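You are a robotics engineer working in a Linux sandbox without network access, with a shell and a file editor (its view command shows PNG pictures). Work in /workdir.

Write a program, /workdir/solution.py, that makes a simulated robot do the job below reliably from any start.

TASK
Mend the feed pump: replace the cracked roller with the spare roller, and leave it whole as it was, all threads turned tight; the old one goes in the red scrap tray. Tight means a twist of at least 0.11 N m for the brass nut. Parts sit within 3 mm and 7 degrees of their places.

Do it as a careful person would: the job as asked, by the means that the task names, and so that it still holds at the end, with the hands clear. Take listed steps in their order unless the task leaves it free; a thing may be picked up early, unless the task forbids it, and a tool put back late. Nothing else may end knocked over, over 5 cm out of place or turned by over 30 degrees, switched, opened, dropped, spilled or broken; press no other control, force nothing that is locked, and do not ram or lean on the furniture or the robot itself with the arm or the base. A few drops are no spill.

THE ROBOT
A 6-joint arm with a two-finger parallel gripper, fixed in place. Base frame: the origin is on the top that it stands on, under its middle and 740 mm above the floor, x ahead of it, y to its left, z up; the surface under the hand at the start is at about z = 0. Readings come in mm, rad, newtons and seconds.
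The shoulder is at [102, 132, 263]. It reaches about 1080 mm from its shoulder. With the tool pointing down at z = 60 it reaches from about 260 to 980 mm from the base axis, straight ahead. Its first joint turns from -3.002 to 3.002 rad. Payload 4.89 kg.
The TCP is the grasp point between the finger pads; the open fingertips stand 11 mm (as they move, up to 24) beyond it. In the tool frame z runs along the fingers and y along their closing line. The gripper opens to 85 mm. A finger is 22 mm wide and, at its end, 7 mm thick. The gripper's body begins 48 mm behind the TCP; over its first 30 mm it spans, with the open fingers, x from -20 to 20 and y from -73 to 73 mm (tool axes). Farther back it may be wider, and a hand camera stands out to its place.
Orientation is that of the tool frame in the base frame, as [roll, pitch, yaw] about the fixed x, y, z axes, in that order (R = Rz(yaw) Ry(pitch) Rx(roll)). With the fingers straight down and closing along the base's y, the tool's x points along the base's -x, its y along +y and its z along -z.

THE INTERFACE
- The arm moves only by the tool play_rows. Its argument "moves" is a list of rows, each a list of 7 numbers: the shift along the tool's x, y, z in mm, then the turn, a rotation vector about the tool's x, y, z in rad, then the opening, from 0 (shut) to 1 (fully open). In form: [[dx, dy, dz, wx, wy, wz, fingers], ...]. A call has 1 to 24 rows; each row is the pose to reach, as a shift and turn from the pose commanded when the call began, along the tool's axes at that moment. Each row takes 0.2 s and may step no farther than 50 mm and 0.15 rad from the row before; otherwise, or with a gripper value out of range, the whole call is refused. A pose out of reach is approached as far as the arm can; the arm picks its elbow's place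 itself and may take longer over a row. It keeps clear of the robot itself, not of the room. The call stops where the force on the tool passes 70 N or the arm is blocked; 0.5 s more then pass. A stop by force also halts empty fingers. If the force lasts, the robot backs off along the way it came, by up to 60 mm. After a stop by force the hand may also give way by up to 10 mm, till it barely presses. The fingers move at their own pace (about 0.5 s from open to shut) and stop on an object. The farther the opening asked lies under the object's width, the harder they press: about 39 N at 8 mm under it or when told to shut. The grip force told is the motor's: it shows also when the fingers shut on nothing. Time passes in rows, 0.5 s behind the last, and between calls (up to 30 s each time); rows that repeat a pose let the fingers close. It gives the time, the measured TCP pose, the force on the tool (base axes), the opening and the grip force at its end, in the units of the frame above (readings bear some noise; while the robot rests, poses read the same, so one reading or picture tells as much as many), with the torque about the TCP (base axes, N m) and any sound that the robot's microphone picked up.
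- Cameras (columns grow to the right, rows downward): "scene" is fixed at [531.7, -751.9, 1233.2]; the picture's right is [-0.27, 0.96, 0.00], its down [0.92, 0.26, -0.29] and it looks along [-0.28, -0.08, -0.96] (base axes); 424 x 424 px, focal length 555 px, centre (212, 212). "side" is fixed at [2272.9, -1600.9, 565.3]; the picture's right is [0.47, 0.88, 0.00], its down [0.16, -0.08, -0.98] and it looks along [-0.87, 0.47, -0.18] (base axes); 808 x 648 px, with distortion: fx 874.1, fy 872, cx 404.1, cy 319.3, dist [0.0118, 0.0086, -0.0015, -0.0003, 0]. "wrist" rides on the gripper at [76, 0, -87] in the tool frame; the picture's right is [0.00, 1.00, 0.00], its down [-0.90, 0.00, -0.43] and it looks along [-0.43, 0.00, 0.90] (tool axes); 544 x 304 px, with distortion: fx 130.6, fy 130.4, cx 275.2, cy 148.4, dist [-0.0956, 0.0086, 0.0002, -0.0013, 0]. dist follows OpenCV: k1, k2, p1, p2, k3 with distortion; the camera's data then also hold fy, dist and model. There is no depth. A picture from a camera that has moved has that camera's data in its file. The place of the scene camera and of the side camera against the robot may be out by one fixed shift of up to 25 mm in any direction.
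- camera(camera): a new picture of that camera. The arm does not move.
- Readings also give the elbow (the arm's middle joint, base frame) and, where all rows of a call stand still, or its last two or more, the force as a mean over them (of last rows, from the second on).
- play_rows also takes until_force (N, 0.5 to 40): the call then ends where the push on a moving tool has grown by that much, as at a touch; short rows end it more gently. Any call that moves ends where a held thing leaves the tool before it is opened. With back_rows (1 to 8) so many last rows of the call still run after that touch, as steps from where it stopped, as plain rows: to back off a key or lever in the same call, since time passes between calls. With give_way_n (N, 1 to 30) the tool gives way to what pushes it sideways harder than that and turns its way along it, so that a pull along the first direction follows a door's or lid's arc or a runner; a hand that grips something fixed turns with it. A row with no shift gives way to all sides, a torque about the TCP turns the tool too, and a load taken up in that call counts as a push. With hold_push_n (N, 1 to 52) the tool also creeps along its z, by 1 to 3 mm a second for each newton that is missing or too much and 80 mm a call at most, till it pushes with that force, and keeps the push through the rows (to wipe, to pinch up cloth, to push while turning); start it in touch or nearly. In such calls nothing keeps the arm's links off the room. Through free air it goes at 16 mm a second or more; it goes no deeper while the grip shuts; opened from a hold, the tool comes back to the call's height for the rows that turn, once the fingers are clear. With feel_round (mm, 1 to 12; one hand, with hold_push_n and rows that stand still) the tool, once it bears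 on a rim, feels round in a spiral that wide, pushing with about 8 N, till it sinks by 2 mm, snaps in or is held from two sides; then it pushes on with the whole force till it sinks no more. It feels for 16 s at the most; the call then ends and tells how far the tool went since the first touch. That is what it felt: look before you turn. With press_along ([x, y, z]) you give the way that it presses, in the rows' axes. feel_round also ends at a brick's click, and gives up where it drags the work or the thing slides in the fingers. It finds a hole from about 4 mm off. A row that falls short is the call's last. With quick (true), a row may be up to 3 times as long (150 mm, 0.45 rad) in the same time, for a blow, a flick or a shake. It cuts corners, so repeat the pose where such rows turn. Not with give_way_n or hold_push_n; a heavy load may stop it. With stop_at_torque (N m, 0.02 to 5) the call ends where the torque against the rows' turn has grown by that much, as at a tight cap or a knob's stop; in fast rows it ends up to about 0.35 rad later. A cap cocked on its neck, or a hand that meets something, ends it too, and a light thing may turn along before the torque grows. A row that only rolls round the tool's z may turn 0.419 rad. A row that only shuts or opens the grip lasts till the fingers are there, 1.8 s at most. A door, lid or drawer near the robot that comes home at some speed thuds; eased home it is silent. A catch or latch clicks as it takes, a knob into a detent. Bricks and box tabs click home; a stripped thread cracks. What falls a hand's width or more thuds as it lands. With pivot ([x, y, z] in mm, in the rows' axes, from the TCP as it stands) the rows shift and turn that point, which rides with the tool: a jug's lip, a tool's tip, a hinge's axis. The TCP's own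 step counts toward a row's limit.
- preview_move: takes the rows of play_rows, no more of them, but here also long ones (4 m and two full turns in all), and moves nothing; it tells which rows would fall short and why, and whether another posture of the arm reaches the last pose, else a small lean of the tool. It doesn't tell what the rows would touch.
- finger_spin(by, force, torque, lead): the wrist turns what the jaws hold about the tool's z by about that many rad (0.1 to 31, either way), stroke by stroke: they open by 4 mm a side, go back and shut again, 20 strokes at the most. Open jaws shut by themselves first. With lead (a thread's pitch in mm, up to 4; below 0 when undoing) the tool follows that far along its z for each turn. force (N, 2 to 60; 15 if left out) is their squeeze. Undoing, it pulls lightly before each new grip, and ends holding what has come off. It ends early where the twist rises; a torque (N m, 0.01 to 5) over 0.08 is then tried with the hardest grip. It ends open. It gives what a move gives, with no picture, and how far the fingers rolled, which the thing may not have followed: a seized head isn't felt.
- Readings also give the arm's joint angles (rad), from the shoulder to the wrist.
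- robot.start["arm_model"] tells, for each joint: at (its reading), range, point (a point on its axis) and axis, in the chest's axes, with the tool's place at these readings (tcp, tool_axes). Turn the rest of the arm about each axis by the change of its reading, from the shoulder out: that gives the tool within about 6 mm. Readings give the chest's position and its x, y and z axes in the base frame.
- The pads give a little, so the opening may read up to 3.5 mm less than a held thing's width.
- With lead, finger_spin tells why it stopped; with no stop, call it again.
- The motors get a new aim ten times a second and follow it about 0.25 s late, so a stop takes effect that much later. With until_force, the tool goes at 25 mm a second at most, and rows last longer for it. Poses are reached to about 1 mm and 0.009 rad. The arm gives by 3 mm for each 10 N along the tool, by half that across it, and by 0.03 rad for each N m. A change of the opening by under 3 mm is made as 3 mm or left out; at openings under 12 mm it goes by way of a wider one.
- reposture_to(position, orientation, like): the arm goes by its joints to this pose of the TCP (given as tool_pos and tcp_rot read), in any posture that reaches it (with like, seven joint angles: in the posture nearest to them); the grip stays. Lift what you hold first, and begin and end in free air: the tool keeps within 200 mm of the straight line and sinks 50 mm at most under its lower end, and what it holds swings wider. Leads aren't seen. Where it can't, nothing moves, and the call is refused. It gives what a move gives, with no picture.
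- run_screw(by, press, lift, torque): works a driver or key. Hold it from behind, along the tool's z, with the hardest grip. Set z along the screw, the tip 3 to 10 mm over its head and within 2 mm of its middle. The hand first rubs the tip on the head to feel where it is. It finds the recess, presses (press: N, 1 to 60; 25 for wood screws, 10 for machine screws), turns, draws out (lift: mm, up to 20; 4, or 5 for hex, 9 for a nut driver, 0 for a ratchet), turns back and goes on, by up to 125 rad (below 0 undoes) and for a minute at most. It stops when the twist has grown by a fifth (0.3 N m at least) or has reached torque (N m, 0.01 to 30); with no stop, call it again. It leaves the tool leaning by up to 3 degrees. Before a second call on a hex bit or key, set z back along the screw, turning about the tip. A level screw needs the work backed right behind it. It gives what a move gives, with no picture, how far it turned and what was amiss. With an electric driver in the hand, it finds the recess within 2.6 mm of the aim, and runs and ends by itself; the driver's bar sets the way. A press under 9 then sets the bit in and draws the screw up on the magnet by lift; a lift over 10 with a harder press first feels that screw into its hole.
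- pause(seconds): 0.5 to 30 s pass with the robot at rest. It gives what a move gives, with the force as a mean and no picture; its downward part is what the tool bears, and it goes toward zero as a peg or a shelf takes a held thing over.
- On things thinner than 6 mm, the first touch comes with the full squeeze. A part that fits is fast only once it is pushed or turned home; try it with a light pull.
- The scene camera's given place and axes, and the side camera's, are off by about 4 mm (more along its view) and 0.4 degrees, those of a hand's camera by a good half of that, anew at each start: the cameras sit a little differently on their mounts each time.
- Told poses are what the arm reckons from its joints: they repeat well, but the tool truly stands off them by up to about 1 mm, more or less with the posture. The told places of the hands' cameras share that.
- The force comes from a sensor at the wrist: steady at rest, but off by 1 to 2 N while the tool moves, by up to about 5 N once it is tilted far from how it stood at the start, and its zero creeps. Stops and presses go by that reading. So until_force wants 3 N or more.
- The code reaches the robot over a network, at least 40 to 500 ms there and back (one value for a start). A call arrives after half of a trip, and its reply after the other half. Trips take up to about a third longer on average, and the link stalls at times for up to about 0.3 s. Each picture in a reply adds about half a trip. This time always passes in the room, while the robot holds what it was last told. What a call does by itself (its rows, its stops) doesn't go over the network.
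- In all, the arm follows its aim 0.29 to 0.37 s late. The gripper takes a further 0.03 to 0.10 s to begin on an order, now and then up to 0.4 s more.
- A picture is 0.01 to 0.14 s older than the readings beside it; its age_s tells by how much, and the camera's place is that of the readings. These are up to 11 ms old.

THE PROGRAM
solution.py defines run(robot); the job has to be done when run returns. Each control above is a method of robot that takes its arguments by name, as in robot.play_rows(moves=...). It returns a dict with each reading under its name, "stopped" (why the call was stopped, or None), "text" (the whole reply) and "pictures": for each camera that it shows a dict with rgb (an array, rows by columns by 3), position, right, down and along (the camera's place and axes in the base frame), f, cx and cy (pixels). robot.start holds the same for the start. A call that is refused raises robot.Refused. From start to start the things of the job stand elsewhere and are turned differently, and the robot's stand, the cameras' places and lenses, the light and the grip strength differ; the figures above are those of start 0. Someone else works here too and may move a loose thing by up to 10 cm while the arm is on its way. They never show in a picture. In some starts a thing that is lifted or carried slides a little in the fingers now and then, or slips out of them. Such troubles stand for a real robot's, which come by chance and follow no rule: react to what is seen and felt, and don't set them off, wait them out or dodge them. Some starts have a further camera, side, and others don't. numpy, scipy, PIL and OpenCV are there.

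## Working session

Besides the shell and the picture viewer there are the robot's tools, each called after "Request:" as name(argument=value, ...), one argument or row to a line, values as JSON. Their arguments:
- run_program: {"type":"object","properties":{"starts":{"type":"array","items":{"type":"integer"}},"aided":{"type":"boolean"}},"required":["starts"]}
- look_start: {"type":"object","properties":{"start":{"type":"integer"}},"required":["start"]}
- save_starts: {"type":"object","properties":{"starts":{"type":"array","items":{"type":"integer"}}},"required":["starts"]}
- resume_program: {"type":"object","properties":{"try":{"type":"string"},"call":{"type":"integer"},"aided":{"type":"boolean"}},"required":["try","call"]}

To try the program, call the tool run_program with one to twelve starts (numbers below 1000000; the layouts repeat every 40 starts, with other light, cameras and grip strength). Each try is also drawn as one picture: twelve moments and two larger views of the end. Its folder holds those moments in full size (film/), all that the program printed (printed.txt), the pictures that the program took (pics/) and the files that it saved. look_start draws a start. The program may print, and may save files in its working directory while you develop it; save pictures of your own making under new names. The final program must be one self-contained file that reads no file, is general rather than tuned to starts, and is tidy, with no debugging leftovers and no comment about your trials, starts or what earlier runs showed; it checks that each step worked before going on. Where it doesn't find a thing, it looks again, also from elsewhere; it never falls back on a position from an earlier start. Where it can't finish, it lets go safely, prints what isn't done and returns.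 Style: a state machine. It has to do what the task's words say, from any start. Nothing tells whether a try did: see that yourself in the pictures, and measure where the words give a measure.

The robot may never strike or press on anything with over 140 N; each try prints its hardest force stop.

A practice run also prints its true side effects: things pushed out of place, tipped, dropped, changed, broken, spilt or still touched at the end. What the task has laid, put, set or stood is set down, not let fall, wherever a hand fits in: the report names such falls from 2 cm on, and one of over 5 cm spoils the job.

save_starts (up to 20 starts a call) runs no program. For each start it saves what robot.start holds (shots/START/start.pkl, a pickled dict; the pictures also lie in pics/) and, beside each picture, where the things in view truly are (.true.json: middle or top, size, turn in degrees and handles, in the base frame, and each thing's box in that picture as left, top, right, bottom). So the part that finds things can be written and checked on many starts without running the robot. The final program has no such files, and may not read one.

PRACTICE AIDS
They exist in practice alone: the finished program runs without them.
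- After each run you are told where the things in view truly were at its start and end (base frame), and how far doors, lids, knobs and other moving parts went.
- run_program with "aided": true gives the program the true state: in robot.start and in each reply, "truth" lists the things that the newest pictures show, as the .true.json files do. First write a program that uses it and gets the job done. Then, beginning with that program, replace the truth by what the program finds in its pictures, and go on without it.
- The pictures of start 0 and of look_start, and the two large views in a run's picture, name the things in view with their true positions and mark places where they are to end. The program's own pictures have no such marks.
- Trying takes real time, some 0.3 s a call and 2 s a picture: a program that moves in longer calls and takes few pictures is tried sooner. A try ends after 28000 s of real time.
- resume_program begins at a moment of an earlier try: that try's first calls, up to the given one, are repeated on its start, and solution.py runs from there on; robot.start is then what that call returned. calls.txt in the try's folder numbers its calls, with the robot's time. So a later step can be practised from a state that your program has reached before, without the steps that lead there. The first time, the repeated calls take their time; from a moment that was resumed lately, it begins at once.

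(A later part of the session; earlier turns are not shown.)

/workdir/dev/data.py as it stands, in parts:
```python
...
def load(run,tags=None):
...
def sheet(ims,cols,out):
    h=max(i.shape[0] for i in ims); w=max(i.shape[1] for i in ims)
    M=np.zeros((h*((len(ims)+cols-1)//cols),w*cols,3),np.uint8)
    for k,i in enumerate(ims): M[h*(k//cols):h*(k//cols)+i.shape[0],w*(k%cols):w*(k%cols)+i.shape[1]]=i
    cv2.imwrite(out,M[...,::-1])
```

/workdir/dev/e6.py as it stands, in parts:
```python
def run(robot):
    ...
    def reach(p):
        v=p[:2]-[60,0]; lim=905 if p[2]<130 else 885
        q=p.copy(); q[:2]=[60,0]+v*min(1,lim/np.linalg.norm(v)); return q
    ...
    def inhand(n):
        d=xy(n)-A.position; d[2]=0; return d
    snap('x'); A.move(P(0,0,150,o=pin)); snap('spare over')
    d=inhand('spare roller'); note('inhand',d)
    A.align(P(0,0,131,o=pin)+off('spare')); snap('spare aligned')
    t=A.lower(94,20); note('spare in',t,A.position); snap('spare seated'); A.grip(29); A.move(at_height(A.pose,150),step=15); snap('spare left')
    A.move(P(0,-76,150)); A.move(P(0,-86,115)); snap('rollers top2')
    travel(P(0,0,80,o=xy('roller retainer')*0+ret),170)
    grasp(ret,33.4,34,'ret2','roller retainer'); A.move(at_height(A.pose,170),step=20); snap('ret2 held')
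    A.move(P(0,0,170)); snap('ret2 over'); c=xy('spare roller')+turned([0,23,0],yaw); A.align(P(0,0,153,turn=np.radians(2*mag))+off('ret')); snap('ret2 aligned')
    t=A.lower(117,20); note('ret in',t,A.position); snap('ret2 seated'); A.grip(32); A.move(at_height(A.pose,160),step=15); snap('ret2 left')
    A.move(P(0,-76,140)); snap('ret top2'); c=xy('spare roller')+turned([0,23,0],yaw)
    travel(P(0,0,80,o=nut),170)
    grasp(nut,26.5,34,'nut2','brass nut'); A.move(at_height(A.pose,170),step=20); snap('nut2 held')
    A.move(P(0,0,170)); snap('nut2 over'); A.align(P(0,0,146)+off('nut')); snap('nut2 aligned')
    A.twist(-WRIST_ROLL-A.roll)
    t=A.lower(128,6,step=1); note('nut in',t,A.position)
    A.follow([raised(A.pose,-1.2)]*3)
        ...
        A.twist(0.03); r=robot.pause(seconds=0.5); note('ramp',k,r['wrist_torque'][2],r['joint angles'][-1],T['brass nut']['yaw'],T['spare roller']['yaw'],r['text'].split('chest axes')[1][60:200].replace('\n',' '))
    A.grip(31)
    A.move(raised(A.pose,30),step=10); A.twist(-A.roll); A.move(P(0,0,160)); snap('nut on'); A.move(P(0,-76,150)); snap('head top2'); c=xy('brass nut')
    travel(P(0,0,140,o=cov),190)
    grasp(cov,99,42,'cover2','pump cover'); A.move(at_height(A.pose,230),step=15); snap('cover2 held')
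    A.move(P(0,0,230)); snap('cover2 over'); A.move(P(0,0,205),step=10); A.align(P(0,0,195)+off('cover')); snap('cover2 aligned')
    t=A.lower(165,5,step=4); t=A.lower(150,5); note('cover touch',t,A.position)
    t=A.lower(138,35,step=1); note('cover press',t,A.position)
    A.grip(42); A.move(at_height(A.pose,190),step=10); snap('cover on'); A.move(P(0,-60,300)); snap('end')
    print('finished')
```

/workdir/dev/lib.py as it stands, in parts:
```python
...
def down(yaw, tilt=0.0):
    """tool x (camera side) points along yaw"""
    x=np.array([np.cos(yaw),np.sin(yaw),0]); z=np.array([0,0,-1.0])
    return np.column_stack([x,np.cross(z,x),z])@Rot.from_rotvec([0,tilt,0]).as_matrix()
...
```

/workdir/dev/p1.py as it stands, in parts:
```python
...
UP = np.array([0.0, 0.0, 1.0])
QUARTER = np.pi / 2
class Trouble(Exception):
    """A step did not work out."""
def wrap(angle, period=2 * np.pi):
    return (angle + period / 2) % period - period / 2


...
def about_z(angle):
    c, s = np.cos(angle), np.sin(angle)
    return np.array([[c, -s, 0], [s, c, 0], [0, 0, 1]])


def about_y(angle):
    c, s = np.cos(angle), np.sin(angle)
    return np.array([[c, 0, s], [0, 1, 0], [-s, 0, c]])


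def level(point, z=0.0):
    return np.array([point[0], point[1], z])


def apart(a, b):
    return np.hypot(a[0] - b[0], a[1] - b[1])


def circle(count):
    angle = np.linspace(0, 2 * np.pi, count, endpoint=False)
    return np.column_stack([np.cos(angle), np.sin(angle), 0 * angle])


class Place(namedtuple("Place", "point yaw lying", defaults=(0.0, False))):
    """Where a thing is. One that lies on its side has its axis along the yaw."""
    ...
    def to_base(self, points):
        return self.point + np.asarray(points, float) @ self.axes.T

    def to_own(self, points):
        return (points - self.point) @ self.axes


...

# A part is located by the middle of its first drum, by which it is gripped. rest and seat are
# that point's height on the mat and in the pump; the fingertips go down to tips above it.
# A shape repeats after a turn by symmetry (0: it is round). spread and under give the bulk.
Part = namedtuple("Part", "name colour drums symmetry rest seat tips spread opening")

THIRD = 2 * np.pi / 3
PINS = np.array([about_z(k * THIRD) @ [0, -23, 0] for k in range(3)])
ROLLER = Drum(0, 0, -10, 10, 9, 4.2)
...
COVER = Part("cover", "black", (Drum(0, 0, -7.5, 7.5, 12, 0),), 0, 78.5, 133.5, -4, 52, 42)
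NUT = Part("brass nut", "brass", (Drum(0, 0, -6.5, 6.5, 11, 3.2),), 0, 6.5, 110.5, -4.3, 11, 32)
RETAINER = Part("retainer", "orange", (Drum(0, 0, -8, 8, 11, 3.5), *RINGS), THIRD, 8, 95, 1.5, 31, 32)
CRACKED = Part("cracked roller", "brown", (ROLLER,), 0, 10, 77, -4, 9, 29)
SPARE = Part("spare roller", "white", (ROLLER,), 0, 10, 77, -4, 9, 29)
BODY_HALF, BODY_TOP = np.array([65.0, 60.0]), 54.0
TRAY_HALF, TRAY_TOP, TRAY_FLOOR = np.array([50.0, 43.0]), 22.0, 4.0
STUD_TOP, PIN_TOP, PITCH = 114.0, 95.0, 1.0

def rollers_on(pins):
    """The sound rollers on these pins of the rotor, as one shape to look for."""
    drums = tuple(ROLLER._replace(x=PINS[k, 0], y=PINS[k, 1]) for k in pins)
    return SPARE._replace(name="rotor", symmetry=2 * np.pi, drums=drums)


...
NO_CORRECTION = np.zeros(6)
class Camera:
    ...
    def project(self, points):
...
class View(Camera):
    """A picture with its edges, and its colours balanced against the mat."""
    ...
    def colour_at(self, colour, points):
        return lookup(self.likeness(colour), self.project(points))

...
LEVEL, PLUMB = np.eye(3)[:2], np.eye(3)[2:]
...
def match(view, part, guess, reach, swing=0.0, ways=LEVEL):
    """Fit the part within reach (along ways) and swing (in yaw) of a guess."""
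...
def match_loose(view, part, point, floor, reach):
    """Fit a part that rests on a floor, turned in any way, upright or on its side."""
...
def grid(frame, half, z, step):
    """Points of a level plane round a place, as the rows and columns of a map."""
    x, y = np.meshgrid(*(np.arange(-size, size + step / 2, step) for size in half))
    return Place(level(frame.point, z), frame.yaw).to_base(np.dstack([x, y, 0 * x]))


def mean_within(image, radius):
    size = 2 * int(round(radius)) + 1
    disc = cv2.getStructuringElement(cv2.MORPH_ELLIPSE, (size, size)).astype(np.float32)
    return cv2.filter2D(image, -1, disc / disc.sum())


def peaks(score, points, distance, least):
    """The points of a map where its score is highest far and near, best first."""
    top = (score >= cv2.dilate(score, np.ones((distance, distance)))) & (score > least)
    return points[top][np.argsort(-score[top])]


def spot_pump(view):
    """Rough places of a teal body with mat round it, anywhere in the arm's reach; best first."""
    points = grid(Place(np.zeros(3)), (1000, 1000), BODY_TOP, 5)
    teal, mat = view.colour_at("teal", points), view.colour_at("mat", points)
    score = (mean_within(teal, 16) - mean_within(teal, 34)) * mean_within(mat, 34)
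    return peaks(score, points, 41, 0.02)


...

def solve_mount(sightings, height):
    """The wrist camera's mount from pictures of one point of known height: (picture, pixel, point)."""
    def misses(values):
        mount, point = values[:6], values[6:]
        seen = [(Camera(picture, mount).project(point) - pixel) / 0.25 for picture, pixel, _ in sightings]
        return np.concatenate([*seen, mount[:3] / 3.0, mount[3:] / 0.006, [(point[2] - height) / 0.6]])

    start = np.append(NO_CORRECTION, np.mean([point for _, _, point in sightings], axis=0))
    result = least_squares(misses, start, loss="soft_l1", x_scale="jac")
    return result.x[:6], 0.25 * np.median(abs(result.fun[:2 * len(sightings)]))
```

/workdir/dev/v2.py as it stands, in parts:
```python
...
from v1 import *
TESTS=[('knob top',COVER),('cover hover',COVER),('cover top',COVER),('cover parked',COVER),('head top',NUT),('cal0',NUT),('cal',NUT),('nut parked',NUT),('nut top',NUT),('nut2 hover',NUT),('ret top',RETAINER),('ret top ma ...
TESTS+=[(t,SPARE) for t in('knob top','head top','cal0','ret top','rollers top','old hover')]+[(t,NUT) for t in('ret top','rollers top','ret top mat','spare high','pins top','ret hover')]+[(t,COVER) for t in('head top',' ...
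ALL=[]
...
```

View /workdir/start0/pics/000_side.png

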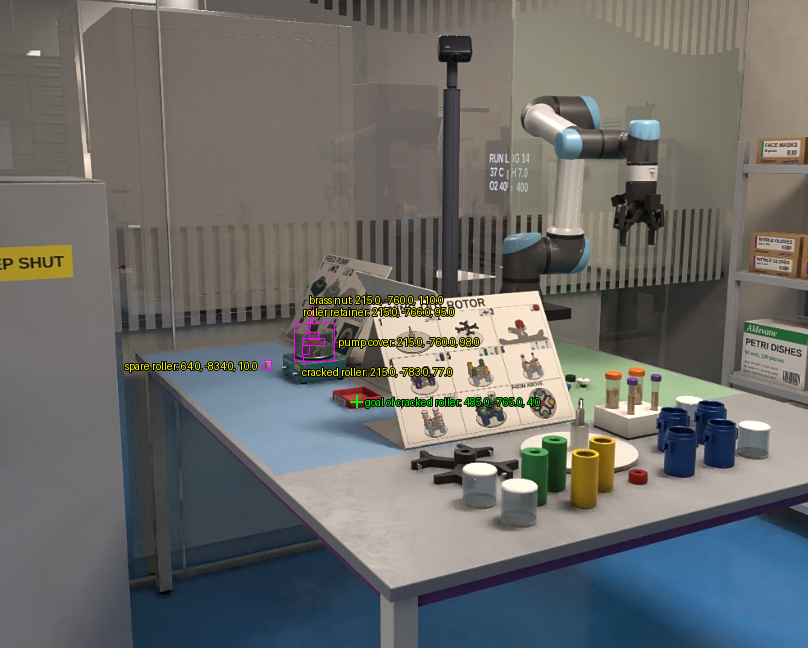

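```bash
cd /workdir; cat dev/data.py dev/v3.py dev/t.py dev/lib.py; ls runs; ls runs/010_start65 runs/010_start65/* | head -40; head -c 2500 shots/0/pics/000_scene.true.json
```

```text
import json,glob,numpy as np,cv2
def load(run,tags=None):
    out=[]
    files=sorted([f[:-4] for f in glob.glob(run+'/pics/*.png') if '/000_' not in f],key=lambda f:int(f.split('/')[-1].split('_')[0]))
    for l,f in zip(open(run+'/shots.jsonl'),files):
        d=json.loads(l)
        if tags and d['tag'] not in tags: continue
        p=json.load(open(f+'.json')); p['rgb']=cv2.imread(f+'.png')[...,::-1].copy()
        d['pic']=p; d['T']={x['name']:x for x in d['truth']}; d['run']=run; out.append(d)
    return out
RUNS=[r for r in sorted(glob.glob('/workdir/runs/010_*')) if '67' not in r]+['/workdir/runs/009_start1','/workdir/runs/009_start3']
def sheet(ims,cols,out):
    h=max(i.shape[0] for i in ims); w=max(i.shape[1] for i in ims)
    M=np.zeros((h*((len(ims)+cols-1)//cols),w*cols,3),np.uint8)
    for k,i in enumerate(ims): M[h*(k//cols):h*(k//cols)+i.shape[0],w*(k%cols):w*(k%cols)+i.shape[1]]=i
    cv2.imwrite(out,M[...,::-1])
import sys,time,pickle; sys.path.insert(0,'/workdir/dev')
from data import *
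exec(open('/workdir/dev/p1.py').read())
out=[]
for s in range(40):
    st=pickle.load(open(f'/workdir/shots/{s}/start.pkl','rb')); T={x['name']:x for x in json.load(open(f'/workdir/shots/{s}/pics/000_scene.true.json'))['things']}
    c=T['pump cover']['centre']; P=spot_pump(View(st['pictures']['scene']))
    out.append([int(apart(p,c)) for p in P[:3]])
print(out)
H=[(r,load(r,['high'])[0]) for r in RUNS]
for r in sorted(glob.glob('/workdir/runs/008_*')):
    t,c,m=pickle.load(open(r+'/log.pkl','rb'))[0]; H.append((r,dict(pic=c['pictures']['wrist'],T={x['name']:x for x in c['truth']})))
pickle.dump(H,open('/tmp/H.pkl','wb'))
ims=[]
for r,d in H:
    v=View(d['pic']); c=np.array(d['T']['pump cover']['centre']); yaw=np.radians(d['T']['pump cover']['yaw']); t=d['T']['red scrap tray inside']['top']
    b=find_box(v,'teal',c+[20,-20,0],BODY_HALF,BODY_TOP,160); tr=find_box(v,'red',c,TRAY_HALF,TRAY_TOP*.7,450)
    f=lambda b,c:None if b is None else (np.round((b.point-c)@about_z(yaw))[:2].astype(int).tolist(),round(np.degrees(wrap(b.yaw-yaw,np.pi))))
    print(r[-2:],[int(apart(p,c)) for p in spot_pump(v)[:3]],f(b,c),f(tr,t),end=' | ')
    g=grid(Place(c,yaw),(400,220),0,4)[::-1]
    ims.append(np.dstack([v.colour_at('red',g)+v.colour_at('white',g),v.colour_at('teal',g)+v.colour_at('white',g),v.colour_at('mat',g)*.7+v.colour_at('white',g)]).clip(0,1)*255)
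sheet([cv2.resize(i,None,fx=1.9,fy=1.9).astype(np.uint8) for i in ims],5,'/tmp/a.png')
import sys,re
# usage: t.py run_dir from to [nopic]
d,a,b=sys.argv[1],int(sys.argv[2]),int(sys.argv[3]); n=0
for l in open(d+'/trace.txt'):
    l=l.rstrip()
    if l.startswith('      {'): continue
    m=re.match(r'(\d+) ',l)
    if m: n=int(m.group(1))
    if not a<=n<=b or (len(sys.argv)>4 and ' PIC' in l): continue
    l=re.sub(r'stopped in row','row',l); l=re.sub(r'the force on the tool changed by as m.*','TOUCH',l)
    l=l.replace(', ',',').replace('play','').replace("'",'').replace('until_force: ','uf').replace('stop_at_torque: ','st').replace('  ',' ')
    print(l[:330 if '#' in l else 190])
import numpy as np, pickle, time
from scipy.spatial.transform import Rotation as Rot
def rpy(r): return Rot.from_euler('xyz', r).as_matrix()
def down(yaw, tilt=0.0):
    """tool x (camera side) points along yaw"""
    x=np.array([np.cos(yaw),np.sin(yaw),0]); z=np.array([0,0,-1.0])
    return np.column_stack([x,np.cross(z,x),z])@Rot.from_rotvec([0,tilt,0]).as_matrix()
class Arm:
    def __init__(s,robot):
        s.robot=robot; s.r=robot.start if "tool_pos" in robot.start else robot.pause(seconds=0.5); s.p=np.array(s.r['tool_pos'],float); s.R=rpy(s.r['tcp_rot']); s.g=min(1,s.r['width']/85); s.n=0; s.log=[]
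    def take(s,r,tag=''):
        s.r=r; s.n+=1
        print(s.n,tag,'t',r.get('time_s'),'p',r.get('tool_pos'),'rot',r.get('tcp_rot'),'F',r.get('force'),'T',r.get('wrist_torque'),'w',r.get('width'),r.get('grip_force'),'J7',r.get('joint angles',[0])[-1],'stop',r.get('stopped'),list(r.get('pictures',{})))
        return r
    def sync(s):
        s.p=np.array(s.r['tool_pos'],float); s.R=rpy(s.r['tcp_rot'])
    def go(s,p=None,R=None,g=None,step=40,rstep=0.14,hold=0,**kw):
        p=s.p if p is None else np.array(p,float); R=s.R if R is None else R; g=s.g if g is None else g
        w=Rot.from_matrix(s.R.T@R).as_rotvec()
        n=max(1,int(np.ceil(np.linalg.norm(p-s.p)/step)),int(np.ceil(np.linalg.norm(w)/rstep)))
        poses=[(s.p+(p-s.p)*k/n,s.R@Rot.from_rotvec(w*k/n).as_matrix()) for k in range(1,n+1)]+[(p,R)]*hold
        while poses:
            c,poses=poses[:24],poses[24:]
            rows=[[*(s.R.T@(q-s.p)),*Rot.from_matrix(s.R.T@Q).as_rotvec(),g] for q,Q in c]
            r=s.take(s.robot.play_rows(moves=[[float(v) for v in x] for x in rows],**kw),'go')
            s.g=g
            if r['stopped']: s.sync(); return r
            s.p,s.R=c[-1]
        return r
    def snap(s,tag,cam='wrist'):
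        r=s.robot.camera(camera=cam)
        s.log.append((tag,r,s.r))
        pickle.dump(s.log,open('log.pkl','wb'))
        return r
def tr(r,names=('pump cover','brass nut','roller retainer','cracked roller','spare roller')):
    print('   TRUTH',[(x['name'][:7],x.get('centre'),x['yaw'],x.get('tilt')) for x in r['truth'] if x['name'] in names])
def roll(A,ang,dz=0,g=None,hold=1,**kw):
    g=A.g if g is None else g
    n=int(np.ceil(abs(ang)/0.41))
    rows=[[0,0,dz*k/n,0,0,ang*k/n,g] for k in list(range(1,n+1))+[n]*hold]
    r=A.take(A.robot.play_rows(moves=[[float(v) for v in x] for x in rows],**kw),'roll')
    A.g=g
    if r['stopped']: A.sync()
    else: A.p=A.p+A.R[:,2]*dz; A.R=A.R@Rot.from_rotvec([0,0,ang]).as_matrix()
    return r
003_start19
004_start19
005_start19
006_start19
007_start19
008_start1
008_start10
008_start15
008_start2
008_start28
008_start3
008_start30
008_start33
008_start35
008_start38
008_start4
008_start8
009_start1
009_start19
009_start23
009_start26
009_start3
009_start7
010_start40
010_start42
010_start44
010_start46
010_start49
010_start50
010_start52
010_start56
010_start65
010_start67
010_start69
010_start71
runs/010_start65/calls.txt
runs/010_start65/film.png
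runs/010_start65/printed.txt
runs/010_start65/shots.jsonl
runs/010_start65/solution.py
runs/010_start65/trace.txt

runs/010_start65:
calls.txt
film
film.png
pics
printed.txt
shots.jsonl
solution.py
trace.txt

runs/010_start65/film:
00_0s.png
01_24s.png
02_50s.png
03_79s.png
04_101s.png
05_128s.png
06_160s.png
07_199s.png
08_247s.png
09_326s.png
10_412s.png
11_495s.png

runs/010_start65/pics:
000_scene.json
000_scene.png
000_side.json
000_side.png
000_wrist.json
000_wrist.png
006_wrist.json
006_wrist.png
{"time_s": 0.0, "things": [{"name": "spare roller", "centre": [64.0, -834.0, 10.0], "size": [18.0, 18.0, 20.0], "yaw": -148.0, "tilt": 0, "foot_top_z": [0.0, 20.0], "box": [221, 173, 229, 183]}, {"name": "roller retainer", "centre": [215.0, -766.0, 95.0], "size": [55.0, 49.0, 16.0], "yaw": 0.0, "tilt": 0, "foot_top_z": [87.0, 103.0], "box": [227, 227, 252, 252]}, {"name": "brass nut", "centre": [215.0, -760.0, 110.0], "size": [22.0, 22.0, 13.0], "yaw": 0.0, "tilt": 0, "foot_top_z": [104.0, 117.0]}, {"name": "pump cover", "centre": [215.0, -760.0, 98.0], "size": [102.0, 102.0, 86.0], "yaw": 0.0, "tilt": 0, "foot_top_z": [55.0, 141.0], "box": [216, 210, 267, 265]}, {"name": "cracked roller", "centre": [215.0, -783.0, 77.0], "size": [18.0, 18.0, 20.0], "yaw": 0.0, "tilt": 0, "foot_top_z": [67.0, 87.0]}, {"name": "red scrap tray inside", "top": [485.0, -765.0, 4.0], "size": [90.0, 76.0], "yaw": 0.0}, {"name": "thumb nut", "centre": [447.0, -200.0, 8.0], "size": [26.0, 26.0, 15.0], "yaw": 180.0, "tilt": 0, "foot_top_z": [0.0, 15.0]}]}
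```

```bash
cd /workdir; cat > /tmp/s1.py <<'E'
import sys; sys.path.insert(0,'/workdir/dev')
from data import *
D=load('/workdir/runs/010_start44',['high','knob top','head top','ret top','rollers top','old hover','ret2 held','ret2 over','spare high','tray','cover on','nut on'])
ims=[]
for d in D:
    im=d['pic']['rgb'].copy(); cv2.putText(im,d['tag'],(5,15),0,0.5,(255,0,0),1); ims.append(im)
sheet(ims,3,'/tmp/a.png')
E
python3 /tmp/s1.py; python3 - <<'E'
import json,numpy as np
for s in range(40):
    T={x['name']:x for x in json.load(open(f'/workdir/shots/{s}/pics/000_scene.true.json'))['things']}
    import pickle
    st=pickle.load(open(f'/workdir/shots/{s}/start.pkl','rb'))
    c=np.array(T['pump cover']['centre']);y=np.radians(T['pump cover']['yaw']); R=np.array([[np.cos(y),np.sin(y)],[-np.sin(y),np.cos(y)]])
    sp=R@(np.array(T['spare roller']['centre'])-c)[:2]; b=R@(np.array([60,0])-c[:2]); h=R@(np.array(st['tool_pos'][:2])-c[:2])
    print(s,c[:2].astype(int),int(T['pump cover']['yaw']),'spare',sp.astype(int),'base',b.astype(int),'hand',h.astype(int),int(st['tool_pos'][2]),'J7',st['joint angles'][-1],'side' in st['pictures'])
E
```

```text
0 [ 215 -760] 0 spare [-151  -74] base [-155  760] hand [383 730] 353 J7 -0.305 True
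1 [ 654 -421] 45 spare [-195  -54] base [-122  717] hand [-154  286] 289 J7 -1.175 True
2 [ 265 -710] 0 spare [-201  -85] base [-205  710] hand [109 285] 339 J7 -1.19 True
3 [760 165] 90 spare [-208  -45] base [-165  700] hand [247 452] 379 J7 0.745 True
4 [760 165] 90 spare [ -57 -143] base [-165  700] hand [ 60 212] 333 J7 0.18 True
5 [ 165 -760] 0 spare [ -65 -125] base [-105  760] hand [425 704] 353 J7 -0.36 True
6 [ 619 -456] 45 spare [-198  -68] base [-72 717] hand [ 92 363] 339 J7 -0.696 True
7 [ 165 -760] 0 spare [-118 -100] base [-105  760] hand [-124  233] 329 J7 -1.866 True
8 [ 725 -350] 45 spare [-129   40] base [-222  717] hand [-245  237] 375 J7 -1.115 True
9 [ 215 -760] 0 spare [-99 -75] base [-155  760] hand [165 271] 273 J7 -1.22 True
10 [ 583 -492] 45 spare [-173  -63] base [-21 717] hand [-124  277] 304 J7 -1.314 True
11 [ 165 -760] 0 spare [ -65 -136] base [-105  760] hand [-355    7] 323 J7 -2.063 True
12 [ 654 -421] 45 spare [-222  -42] base [-122  717] hand [-64 258] 299 J7 -0.958 True
13 [ 165 -760] 0 spare [ -70 -127] base [-105  760] hand [425 703] 353 J7 -0.36 True
14 [ 165 -760] 0 spare [180   6] base [-105  760] hand [-152  145] 367 J7 -1.868 True
15 [ 710 -185] 90 spare [  73 -161] base [184 650] hand [-314  351] 368 J7 -1.26 True
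16 [760 165] 90 spare [-166  -68] base [-165  700] hand [183 468] 357 J7 0.656 True
17 [ 115 -760] 0 spare [108  -1] base [-55 760] hand [-132  148] 363 J7 -1.916 True
18 [ 165 -760] 0 spare [ -93 -113] base [-105  760] hand [-269   -9] 270 J7 -1.953 True
19 [ 115 -760] 0 spare [133 -20] base [-55 760] hand [281 376] 320 J7 -1.121 True
20 [ 215 -760] 0 spare [173  45] base [-155  760] hand [ 60 296] 297 J7 -1.4 True
21 [ 215 -760] 0 spare [ -93 -112] base [-155  760] hand [-178  143] 294 J7 -1.826 True
22 [ 165 -760] 0 spare [173   0] base [-105  760] hand [202 494] 291 J7 -1.051 True
23 [ 265 -710] 0 spare [-185  -23] base [-205  710] hand [134 272] 343 J7 -1.155 True
24 [ 165 -760] 0 spare [ -25 -123] base [-105  760] hand [187 478] 344 J7 -1.101 True
25 [ 165 -760] 0 spare [-99 -44] base [-105  760] hand [286 440] 290 J7 -0.953 True
26 [ 165 -760] 0 spare [-131  -29] base [-105  760] hand [-79 314] 373 J7 -1.819 True
27 [ 165 -760] 0 spare [-108  -22] base [-105  760] hand [-362    9] 250 J7 -2.072 True
28 [ 371 -633] 45 spare [-146  -21] base [227 667] hand [-41 264] 364 J7 -1.655 True
29 [ 619 -456] 45 spare [-142  -39] base [-72 717] hand [123 316] 316 J7 -0.635 True
30 [ 165 -760] 0 spare [ -62 -186] base [-105  760] hand [102 403] 289 J7 -1.374 True
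31 [ 583 -491] 45 spare [-121  -96] base [-22 717] hand [-159  125] 320 J7 -1.236 True
32 [ 619 -456] 45 spare [-189  -26] base [-72 717] hand [-266  276] 380 J7 -1.482 True
33 [ 165 -760] 0 spare [148  68] base [-105  760] hand [-407   22] 459 J7 -2.128 True
34 [ 165 -760] 0 spare [-123 -121] base [-105  760] hand [185 323] 282 J7 -1.243 True
35 [ 725 -350] 45 spare [-122   34] base [-222  717] hand [ 37 206] 324 J7 -0.55 True
36 [ 165 -760] 0 spare [132  16] base [-105  760] hand [433 731] 353 J7 -0.304 True
37 [760 165] 90 spare [-167  -78] base [-165  700] hand [-395  159] 323 J7 -0.634 True
38 [ 371 -633] 45 spare [-228    7] base [227 667] hand [704 351] 352 J7 -0.037 True
39 [ 165 -760] 0 spare [-132 -131] base [-105  760] hand [422 697] 353 J7 -0.374 True
```

View /tmp/a.png

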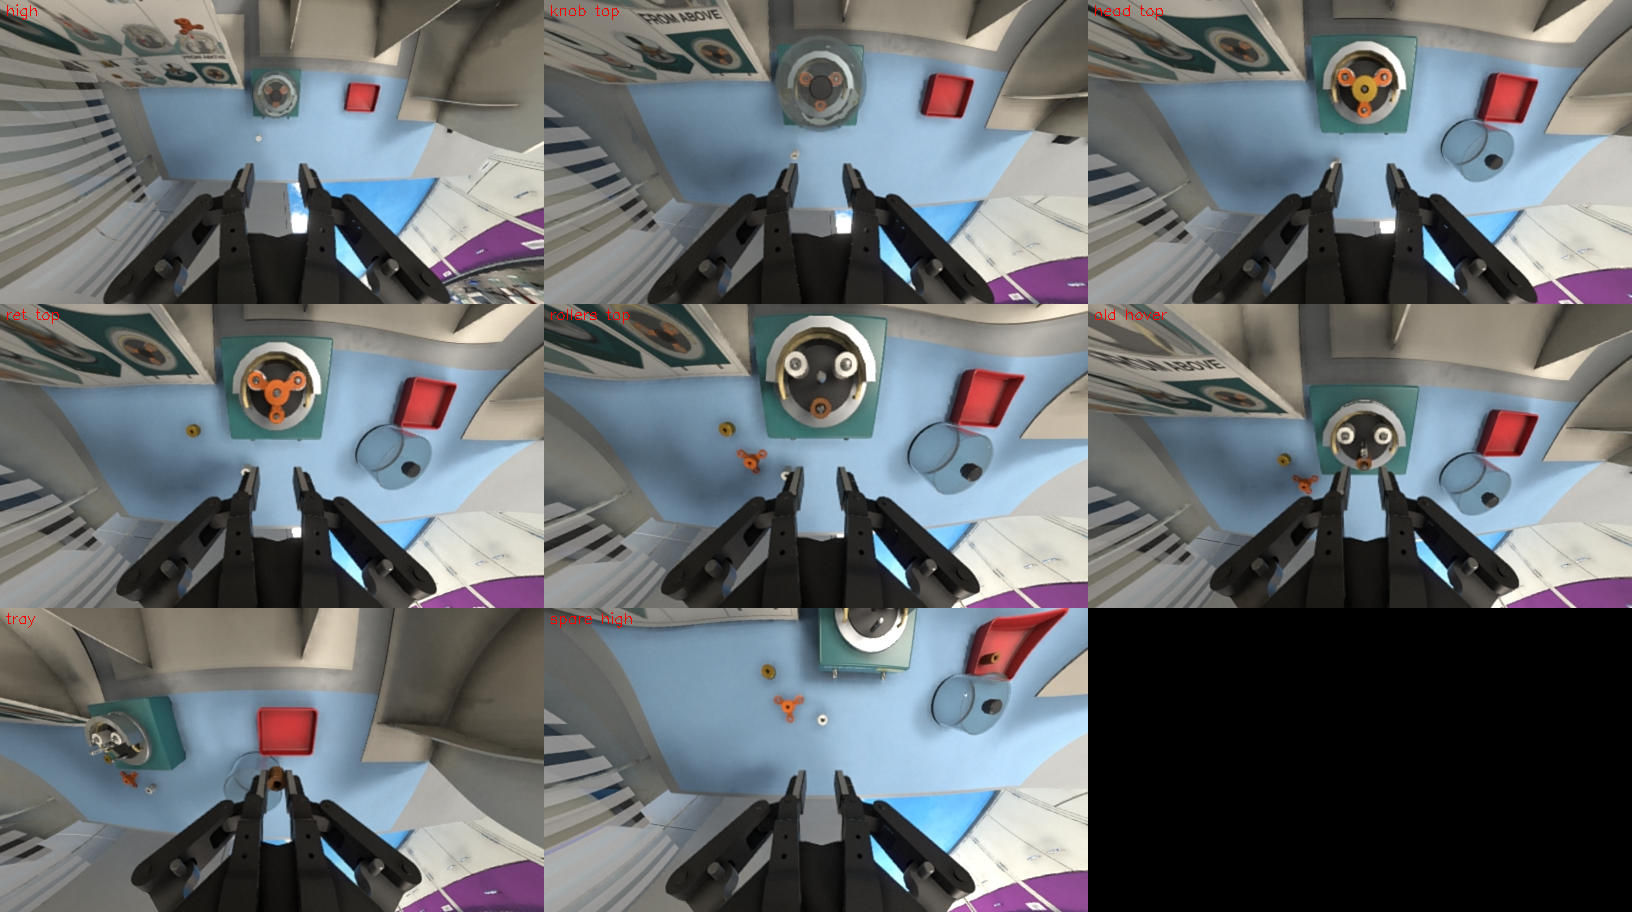

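```bash
cd /workdir; python3 - <<'E'
import json,numpy as np,pickle
S=set()
for s in range(40):
    st=pickle.load(open(f'/workdir/shots/{s}/start.pkl','rb'))
    T={x['name']:x for x in json.load(open(f'/workdir/shots/{s}/pics/000_scene.true.json'))['things']}
    m=st['arm_model']
    if s==0: print(list(st), m if not isinstance(m,dict) else {k:(v if k!='joints' else v[:2]) for k,v in m.items()})
    S.add((T['spare roller']['centre'][2],T['pump cover']['centre'][2],round(st['chest position'][2]),round(st['chest position'][0]),str(m['joints'][0]['point'])))
print(S)
E
grep -n "cover pulled\|cover touch\|cover press" runs/010_start44/trace.txt | head; python3 dev/t.py runs/010_start44 12 20 x; grep -A3 " fing" runs/010_start44/trace.txt | cut -c1-260; grep -B4 -A2 "cover press" runs/010_start44/trace.txt | cut -c1-220
```

```text
['stopped', 'text', 'time_s', 'tool_pos', 'tcp_rot', 'force', 'wrist_torque', 'width', 'grip_force', 'joint angles', 'elbow', 'chest position', 'chest axes', 'pictures', 'arm_model'] {'at': [-0.30596, 0.09617, 0.0, 1.70903, 1.80572, 1.56957, -0.30613], 'range': [[-2.96706, 2.96706], [-1.65806, 1.95477], [0.0, 0.0], [0.03491, 2.86234], [-1.15192, 4.76475], [-2.96706, 2.96706], [-3.05433, 3.05433]], 'point': [[60.0, 0.0, 0.0], [101.6, 131.6, 0.0], [101.6, 131.6, 0.0], [101.0, -5.6, 423.1], [464.6, -120.5, 332.1], [502.8, 0.6, 332.1], [598.3, -29.4, 232.2]], 'axis': [[0.0, 0.0, 1.0], [0.3012, 0.9536, 0.0], [0.0, 0.0, 0.0], [0.3012, 0.9536, 0.0], [-0.3012, -0.9536, 0.0], [-0.9536, 0.3012, -0.0007], [0.001, 0.0009, -1.0]], 'slides': [False, False, False, False, False, False, False], 'tcp': [598.4, -29.3, 90.1], 'tool_axes': [[-1.0, -0.0002, -0.001], [-0.0002, 1.0, 0.0009], [0.001, 0.0009, -1.0]]}
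31:   # cover pulled
12 6 t15 p[760.6,164.6,170.7] F[-0.6,-0.2,0.1] Tz0.01 w42.5 J0.047
13 6 t16 p[760.0,165.3,171.3] F[-0.1,-0.3,0.0] Tz0.01 w42.5 J0.044
14 6 {uf5} t18 p[760.0,165.2,152.8] F[-0.6,0.8,0.0] Tz0.0 w42.5 J0.044 cov[-0.0,-0.1,54.8]y90t0
15 2 t20 p[760.0,164.9,153.1] F[-0.51,0.33,0.5] Tz0.01 w24.1 J0.044 cov[0.0,0.2,55.1]y90t0
17 6 t22 p[759.8,164.9,165.1] F[-0.4,-0.2,-2.5] Tz0.01 w24.1 J0.044 cov[0.7,0.2,55.1]y90t0
  # cover pulled
18 5 t23 p[759.7,165.1,230.2] F[-0.6,0.9,-2.3] Tz-0.01 w24.1 J0.044 cov[0.7,-0.0,55.2]y90t0
20 1 t24 p[759.7,165.1,230.4] F[-0.41,0.97,-2.08] Tz-0.01 w24.1 J0.044 cov[0.7,-0.0,55.4]y90t0Traceback (most recent call last):
  File "<stdin>", line 8, in <module>
KeyError: 'joints'
```

```bash
cd /workdir; python3 - <<'E'
import json,numpy as np,pickle
S=set()
for s in range(40):
    st=pickle.load(open(f'/workdir/shots/{s}/start.pkl','rb'))
    T={x['name']:x for x in json.load(open(f'/workdir/shots/{s}/pics/000_scene.true.json'))['things']}
    m=st['arm_model']
    S.add((T['spare roller']['centre'][2],T['pump cover']['centre'][2],round(st['chest position'][2]),round(st['chest position'][0]),str(m['point'][0])))
print(S)
E
r=runs/010_start46; grep -A2 " fing" $r/trace.txt | cut -c1-260; grep -B4 -A2 "cover press" $r/trace.txt | cut -c1-200; grep -B2 -A9 "nut in" $r/trace.txt | cut -c1-180; grep -h -A1 "fing0" runs/010*/trace.txt | grep strokes | tr -d ' \n'; grep -h -B1 "cover press" runs/010*/trace.txt | grep play | cut -c1-150
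```

```text
{(10.0, 98.0, 263, 0, '[60.0, 0.0, 0.0]')}
262 fing0 {'by': 3, 'force': 30, 'torque': 0.16, 'lead': 1} t490 p[619.5, -455.9, 128.1] F[-0.06, 0.32, -0.08] Tz0.02 w32.3 J1.19 nut[-0.4, -0.4, 18.1]y136t0  the twist at the wrist rose to the torque asked for
      {'fingers rolled': 0.157, 'strokes': 2}
263 play4  t492 p[619.5, -455.9, 128.0] F[-0.1, -0.3, 0.0] Tz0.03 w32.3 J-0.003 nut[0.2, -0.5, 18.0]y136t0  
      {'stopped in row 10': "the force on the tool changed by as much as was asked; the commanded pose now lies on the row's line, as far along as the tool got", "joints allow a turn about the tool's 
   # cover touch stopped in row 10: the force on the tool changed by as much as was asked; the commanded pose now lies on the row's line, as far along as the tool got [618.7, -456.7, 154.9]
312 play17 {'until_force': 35} t567 p[618.7, -455.8, 153.5] F[-7.2, 10.9, 31.7] Tz0.04 w23.9 J-0.089 cov[-0.2, -0.0, 55.5]y45t0  
      {'heard': 'snap', "joints allow a turn about the tool's z of": [3.142, -2.967]}
   # cover press None [618.7, -455.8, 153.5]
313 play2  t570 p[618.7, -455.6, 153.5] F[0.0, -0.15, -0.01] Tz0.04 w41.6 J-0.089 cov[-0.4, -0.0, 55.5]y45t0  
      {"joints allow a turn about the tool's z of": [3.142, -2.967]}
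233 play18 {'until_force': 6} t389 p[619.5, -456.3, 135.9] F[-0.3, -0.1, -0.3] Tz0.04 w21.6 J-2.801 nut[-0.4, 0.3, 19.9]y128t0  stopped in row 14: the force on the tool changed by 
      {"joints allow a turn about the tool's z of": [5.76, -0.175], 'stopped in row 14': "the force on the tool changed by as much as was asked; the commanded pose now lies on the 
   # nut in stopped in row 14: the force on the tool changed by as much as was asked; the commanded pose now lies on the row's line, as far along as the tool got [619.5, -456.3, 13
234 play3  t391 p[619.5, -456.3, 135.9] F[-0.55, 0.41, 2.3] Tz0.05 w21.1 J-2.801 nut[-0.4, 0.3, 19.9]y128t0  
      {"joints allow a turn about the tool's z of": [5.76, -0.175]}
235 play15 {'stop_at_torque': 0.06} t395 p[619.3, -456.2, 135.1] F[-4.5, 1.3, 3.6] Tz0.06 w21.1 J2.81 nut[-0.3, -0.0, 20.1]y166t0  
      {"joints allow a turn about the tool's z of": [0.175, -5.76]}
   # stroke 0 None
236 play4  t396 p[619.4, -456.2, 135.1] F[-3.08, -0.91, -2.74] Tz0.06 w21.1 J2.81 nut[-0.4, 0.1, 20.1]y166t0  
      {"joints allow a turn about the tool's z of": [0.175, -5.76]}
237 play3  t398 p[619.3, -456.2, 135.1] F[-1.52, 0.22, 2.45] Tz0.01 w21.1 J2.806 nut[-0.3, 0.0, 20.1]y166t0  
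      {"joints allow a turn about the tool's z of": [0.175, -5.76]}
{'fingersrolled':3.002,'strokes':2}{'strokes':2,'fingersrolled':0.14}{'fingersrolled':0.157,'strokes':2}{'fingersrolled':0.244,'strokes':2}{'fingersrolled':3.002,'strokes':2}{'fingersrolled':3.002,'strokes':2}{'strokes':2,'fingersrolled':0.157}{'strokes':2,'fingersrolled':3.002}{'strokes':2,'fingersrolled':3.002}{'fingersrolled':1.082,'strokes':3}
```

```bash
cd /workdir; for r in runs/010_* runs/009_*; do echo $r $(grep -B2 "cover press" $r/trace.txt | grep -o "p\[.*Tz\|'heard': '[a-z ]*'" | tr '\n' ' ') $(grep -c heard $r/trace.txt) $(grep -B2 "cover touch" $r/trace.txt | grep -o "p\[[^]]*\]"); done; grep -h heard runs/0{09,10}*/trace.txt | grep -o "'heard': '[^']*'" | sort | uniq -c
```

```text
runs/010_start40 p[216.0, -759.7, 155.3] F[-3.0, 4.2, 33.2] Tz 1 p[216.0, -758.7, 156.0]
runs/010_start42 p[265.4, -710.0, 154.1] F[-1.1, 5.2, 1.9] Tz 'heard': 'snap' 2 p[265.2, -710.6, 155.8]
runs/010_start44 2
runs/010_start46 p[618.7, -455.8, 153.5] F[-7.2, 10.9, 31.7] Tz 'heard': 'snap' 2 p[618.7, -456.7, 154.9]
runs/010_start49 p[215.3, -759.4, 154.2] F[-0.9, 10.7, 32.3] Tz 'heard': 'snap' 2 p[214.8, -759.6, 155.4]
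runs/010_start50 p[582.9, -491.2, 154.2] F[-2.0, 6.2, 32.0] Tz 'heard': 'snap' 2 p[582.7, -491.0, 155.2]
runs/010_start52 p[654.6, -421.2, 154.4] F[-3.4, 1.3, 0.9] Tz 'heard': 'snap' 2 p[655.2, -421.8, 156.0]
runs/010_start56 p[760.1, 164.9, 154.1] F[-4.9, -1.0, 2.1] Tz 'heard': 'snap' 2 p[760.9, 164.7, 155.5]
runs/010_start65 p[163.9, -759.8, 156.1] F[1.6, 6.0, 35.0] Tz 1 p[164.2, -758.7, 156.6]
runs/010_start67 0
runs/010_start69 p[618.9, -456.4, 153.9] F[-5.9, 9.9, 31.3] Tz 'heard': 'snap' 2 p[619.2, -456.7, 155.1]
runs/010_start71 p[583.3, -490.6, 154.5] F[0.9, 3.0, 2.3] Tz 'heard': 'snap' 2 p[583.2, -492.1, 156.3]
runs/009_start1 p[653.8, -420.7, 154.2] F[-4.6, 8.3, 31.4] Tz 'heard': 'snap' 2 p[654.2, -421.0, 155.1]
runs/009_start19 0
runs/009_start23 1
runs/009_start26 1
runs/009_start3 p[760.1, 164.9, 153.0] F[-8.2, -0.5, 30.4] Tz 'heard': 'snap' 2 p[760.2, 165.0, 155.4]
runs/009_start7 1
     16 'heard': 'pop'
     10 'heard': 'snap'
      1 'heard': 'thud'
```

```bash
cd /workdir; python3 - <<'E'
s=open('dev/p1.py').read()
s=s.replace("""# A part is located by the middle of its first drum, by which it is gripped. rest and seat are
# that point's height on the mat and in the pump; the fingertips go down to tips above it.
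# A shape repeats after a turn by symmetry (0: it is round). spread and under give the bulk.
""","""# A part is located by the middle of its first drum, by which it is gripped. rest and seat are
# that point's height on the mat and in the pump; the fingertips go down to tips above it.
# The shape repeats after a turn by symmetry (0: it is round) and has the radius spread.
""")
s=s.replace("TRAY_HALF, TRAY_TOP, TRAY_FLOOR = np.array([50.0, 43.0]), 22.0, 4.0\nSTUD_TOP, PIN_TOP, PITCH = 114.0, 95.0, 1.0",
"HEAD_RADIUS, STUD_TOP, PITCH = 48.0, 114.0, 1.0\nTRAY_RADIUS, TRAY_TOP, TRAY_FLOOR = 46.0, 22.0, 4.0")
a=s.index('def spot_pump(view):'); b=s.index('def solve_mount')
s=s[:a]+'''def blobs(view, colour, points, radius):
    """For each point of a map, how well a disc of this radius (in cells) stands out in the colour."""
    likeness = view.colour_at(colour, points)
    return mean_within(likeness, radius) - mean_within(likeness, 2.1 * radius)


def spot_pump(view):
    """Rough places of a teal body with mat round it, anywhere in the arm's reach; best first."""
    points = grid(Place(np.zeros(3)), (1000, 1000), BODY_TOP, 5)
    score = blobs(view, "teal", points, 16) * mean_within(view.colour_at("mat", points), 34)
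    return peaks(score, points, 41, 0.02)


def fit_pump(view, guess):
    """The place of the pump's teal top near a guess, or None."""
    trials = []
    for yaw in guess.yaw + np.arange(-0.7, 0.7, 0.015):
        points = grid(guess._replace(yaw=yaw), BODY_HALF + 30, BODY_TOP, 1)
        teal, sizes = view.colour_at("teal", points), [tuple(2 * (BODY_HALF + rim).astype(int) + 1) for rim in (0, 8)]
        inside, with_rim = (cv2.boxFilter(teal, -1, size, normalize=False) for size in sizes)
        score = (2 * inside - with_rim) / np.prod(sizes[0])
        trials.append((score.max(), Place(level(points.reshape(-1, 3)[score.argmax()]), yaw)))
    score, place = max(trials, key=lambda trial: trial[0])
    return place if score > 0.12 else None


def spot_tray(view, near, reach):
    points = grid(Place(near), (reach, reach), (TRAY_TOP + TRAY_FLOOR) / 2, 2)
    found = peaks(blobs(view, "red", points, 24), points, 41, 0.25)
    if not len(found):
        raise Trouble("the scrap tray is not to be seen")
    return level(found[0])


'''+s[b:]
open('dev/p1.py','w').write(s)
E
cat > dev/p2.py <<'E'


# ---------------------------------------------------------------------------- the arm

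SHOULDER = np.array([60.0, 0.0, 263.0])
UPPER_ARM, FOREARM, WRIST_OFFSET, STRETCH = 425.0, 392.0, 133.7, 806.0
FULL_OPENING, TIP, CAMERA_SIDE, WRIST_ROLL = 85.0, 24.0, 76.0, 2.8


def axes(yaw, tilt):
    """The tool's axes. The yaw points to the camera's side; a tilt swings the fingers that way."""
    return about_z(yaw) @ np.diag([1, -1, -1]) @ about_y(tilt)


def heading(point):
    """Angle of the arm's first joint when its wrist stands over the point."""
    x, y = point[:2] - SHOULDER[:2]
    return np.arctan2(y, x) - np.arcsin(min(1.0, WRIST_OFFSET / np.hypot(x, y)))


def tool_pose(point, yaw, tilt=0.0):
    """A pose (x, y, z, yaw, tilt) whose yaw is counted from the middle of the wrist's range."""
    middle = heading(point) + np.pi
    return np.array([*point, middle + wrap(yaw - middle), tilt])


def raised(pose, by):
    return pose + [0, 0, by, 0, 0]


def at_height(pose, z):
    return raised(pose, z - pose[2])


def line(start, end, step):
    count = max(np.linalg.norm(end[:3] - start[:3]) / step, np.linalg.norm(end[3:] - start[3:]) / 0.12, 1)
    return list(np.linspace(start, end, int(np.ceil(count)) + 1)[1:])


def hand_spheres(pose, opening):
    """Spheres (x, y, z, radius) that cover the camera, the gripper and its fingers."""
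    spheres = [[CAMERA_SIDE, 0, -95, 24], [50, 0, -105, 20], [0, 0, -65, 22]]
    for side in (-1, 1):
        spheres += [[x, side * (opening / 2 + 4), z, 6] for x in (-6, 6) for z in (18, 6, -6)]
        spheres += [[0, side * (opening / 2 + 14), -22, 17], [0, side * (opening / 4 + 36), -42, 19],
                    [0, side * 52, -64, 22]]
    spheres = np.array(spheres, float)
    return np.column_stack([pose[:3] + spheres[:, :3] @ axes(*pose[3:]).T, spheres[:, 3]])


def arm_spheres(pose):
    """Spheres that cover the forearm and the wrist; None where the arm does not reach."""
    camera_side, _, fingers = axes(*pose[3:]).T
    hand = pose[:3] - 242 * fingers
    side = about_z(heading(hand))[:, 1]
    link = np.cross(side, fingers) / np.linalg.norm(np.cross(side, fingers))
    wrist, shoulder = hand + 100 * link, SHOULDER + (WRIST_OFFSET - 127) * side
    knuckle = wrist - 127 * side
    span = np.linalg.norm(knuckle - shoulder)
    if not 250 < span < STRETCH or link @ camera_side < np.cos(WRIST_ROLL):
        return None
    way, along = (knuckle - shoulder) / span, (span ** 2 + UPPER_ARM ** 2 - FOREARM ** 2) / (2 * span)
    elbow = shoulder + along * way + np.sqrt(UPPER_ARM ** 2 - along ** 2) * np.cross(way, side)
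    limbs = ((elbow, knuckle, 16), (knuckle - 20 * side, wrist + 20 * side, 6),
             (wrist + 20 * link, hand, 5), (hand, pose[:3] - 85 * fingers, 7))
    centres = np.vstack([np.linspace(*limb) for limb in limbs])
    return np.column_stack([centres, np.full(len(centres), 41.0)])


class Arm:
    """Turns poses in the base frame into the robot's relative rows."""

    def __init__(self, robot):
        self.robot, self.reading = robot, robot.start
        self.opening = min(self.width, FULL_OPENING)
        self.unloaded = 0.0
        self.adopt_reading()

    position = property(lambda self: np.array(self.reading["tool_pos"], float))
    rotation = property(lambda self: Rotation.from_euler("xyz", self.reading["tcp_rot"]).as_matrix())
    width = property(lambda self: self.reading["width"])
    roll = property(lambda self: self.reading["joint angles"][-1])
    push = property(lambda self: self.reading.get("mean force", self.reading["force"])[2] - self.unloaded)

    def adopt_reading(self):
        """Take the measured pose for the commanded one."""
        side, fingers = np.cross(UP, self.rotation[:, 1]), self.rotation[:, 2]
        self.pose = tool_pose(self.position, np.arctan2(side[1], side[0]), np.arctan2(fingers @ side, -fingers[2]))
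        self.aim = self.position, self.rotation

    def aim_at(self, pose):
        self.pose, self.aim = pose, (pose[:3], axes(*pose[3:]))

    def send(self, rows, **options):
        """Play rows; tells why the robot stopped early, or None."""
        moves = [[*map(float, row), self.opening / FULL_OPENING] for row in rows]
        self.reading = self.robot.play_rows(moves=moves, **options)
        return self.reading["stopped"]

    def follow(self, poses, **options):
        for first in range(0, len(poses), 24):
            batch, (origin, tool) = poses[first:first + 24], self.aim
            rows = [[*(pose[:3] - origin) @ tool, *Rotation.from_matrix(tool.T @ axes(*pose[3:])).as_rotvec()]
                    for pose in batch]
            stopped = self.send(rows, **options)
            if stopped:
                self.adopt_reading()
                return stopped
            self.aim_at(batch[-1])
        return None

    def move(self, goal, step=40.0):
        """Go straight through free air."""
        stopped = self.follow(line(self.pose, goal, step))
        if stopped or np.linalg.norm(self.position - goal[:3]) > 8:
            self.adopt_reading()
            raise Trouble(f"the arm did not arrive ({stopped or 'it fell short'})")

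    def align(self, goal):
        """Come down onto a pose, always the same way round, until the joints' play is cancelled."""
        across = np.append(about_z(heading(goal)) @ [0, 3.0, 0], [0.02, 0])
        path = [raised(goal + across, 8), raised(goal, 8), raised(goal, 8), raised(goal, 4), goal, goal]
        for _ in range(4):
            self.adopt_reading()
            stopped = self.follow(line(self.pose, path[0], 30) + path[1:])
            if stopped:
                raise Trouble(f"the arm did not arrive ({stopped})")
            lean = Rotation.from_matrix(axes(*goal[3:]).T @ self.rotation).magnitude()
            if apart(self.position, goal) < 0.5 and lean < 0.008:
                break
        self.unloaded += self.push

    def lower(self, z, force, step=2.0):
        """Go down to a height; tells whether something was touched before that."""
        goal = at_height(self.pose, z)
        stopped = self.follow(line(self.pose, goal, step), until_force=force)
        if stopped and "force" not in stopped:
            raise Trouble(f"the arm stopped on its way down ({stopped})")
        if stopped:
            self.aim_at(at_height(goal, self.position[2]))
        return bool(stopped)

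    def press(self, force):
        """Push down with a force; tells what was heard."""
        self.send([[0] * 6] * 15, hold_push_n=force)
        self.adopt_reading()
        return self.reading.get("heard", "")

    def tug(self):
        """Whether what the fingers hold is fast."""
        pose = self.pose
        self.follow([raised(pose, 5)] * 4)
        fast = self.push < -2
        self.follow([pose] * 3)
        return fast

    def grip(self, opening):
        self.opening = opening
        self.send([[0] * 6] * 2)
        return self.width

    def roll_to(self, roll, pitch=0.0, **options):
        """Roll the wrist (up: clockwise from above), following a thread of this pitch."""
        before, angle = self.roll, roll - self.roll
        stroke = np.array([0, 0, angle * pitch / (2 * np.pi), 0, 0, angle])
        rows = list(np.linspace(0, stroke, int(abs(angle) / 0.4) + 2)[1:])
        stopped = self.send(rows + rows[-1:], **options)
        done = stroke * (np.clip((self.roll - before) / angle, 0, 1) if stopped else 1)
        self.aim_at(self.pose - [0, 0, done[2], done[5], 0])
        return stopped

    def tighten(self, torque):
        """Spin a nut down; tells whether it stood still under the torque."""
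        self.reading = self.robot.finger_spin(by=8, force=25, torque=torque, lead=PITCH)
        self.opening = self.width
        self.adopt_reading()
        return "torque" in (self.reading["stopped"] or "") and abs(self.reading["fingers rolled"]) < 0.6


# ---------------------------------------------------------------------------- the bench

class Grasp(namedtuple("Grasp", "part offset turn tilt")):
    """How a part sits in the hand: its middle in the tool's axes, its yaw against the tool's,
    and the tilt at which it stands upright."""

    def pose(self, point, yaw):
        """The pose, with this yaw of the tool, that puts the part upright at a point."""
        return tool_pose(point - axes(yaw, self.tilt) @ self.offset, yaw, self.tilt)

    def place(self, pose):
        return Place(pose[:3] + axes(*pose[3:]) @ self.offset, pose[3] + self.turn)

    def spheres(self, pose):
        foot = self.place(pose).point - (self.part.rest - 9) * UP
        return np.column_stack([foot + (self.part.spread - 9) * circle(12), np.full(12, 9.0)])


def grasp_of(part, place, yaw, tilt):
    """A grasp of the part at its place, and the pose in which it is made."""
    if place.lying:
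        pad, height = [(part.rest - 2) / np.cos(tilt) - 11, 0, TIP - 2], 0.0
    else:
        pad, height = [-6 * np.sign(tilt), 0, TIP], part.tips + 5 * abs(np.sin(tilt))
    offset = pad - height * UP @ axes(yaw, tilt)
    grasp = Grasp(part, offset, place.yaw - yaw, tilt)
    return grasp._replace(tilt=tilt + QUARTER * place.lying), grasp.pose(place.point, yaw)


def to_box(points, low, high):
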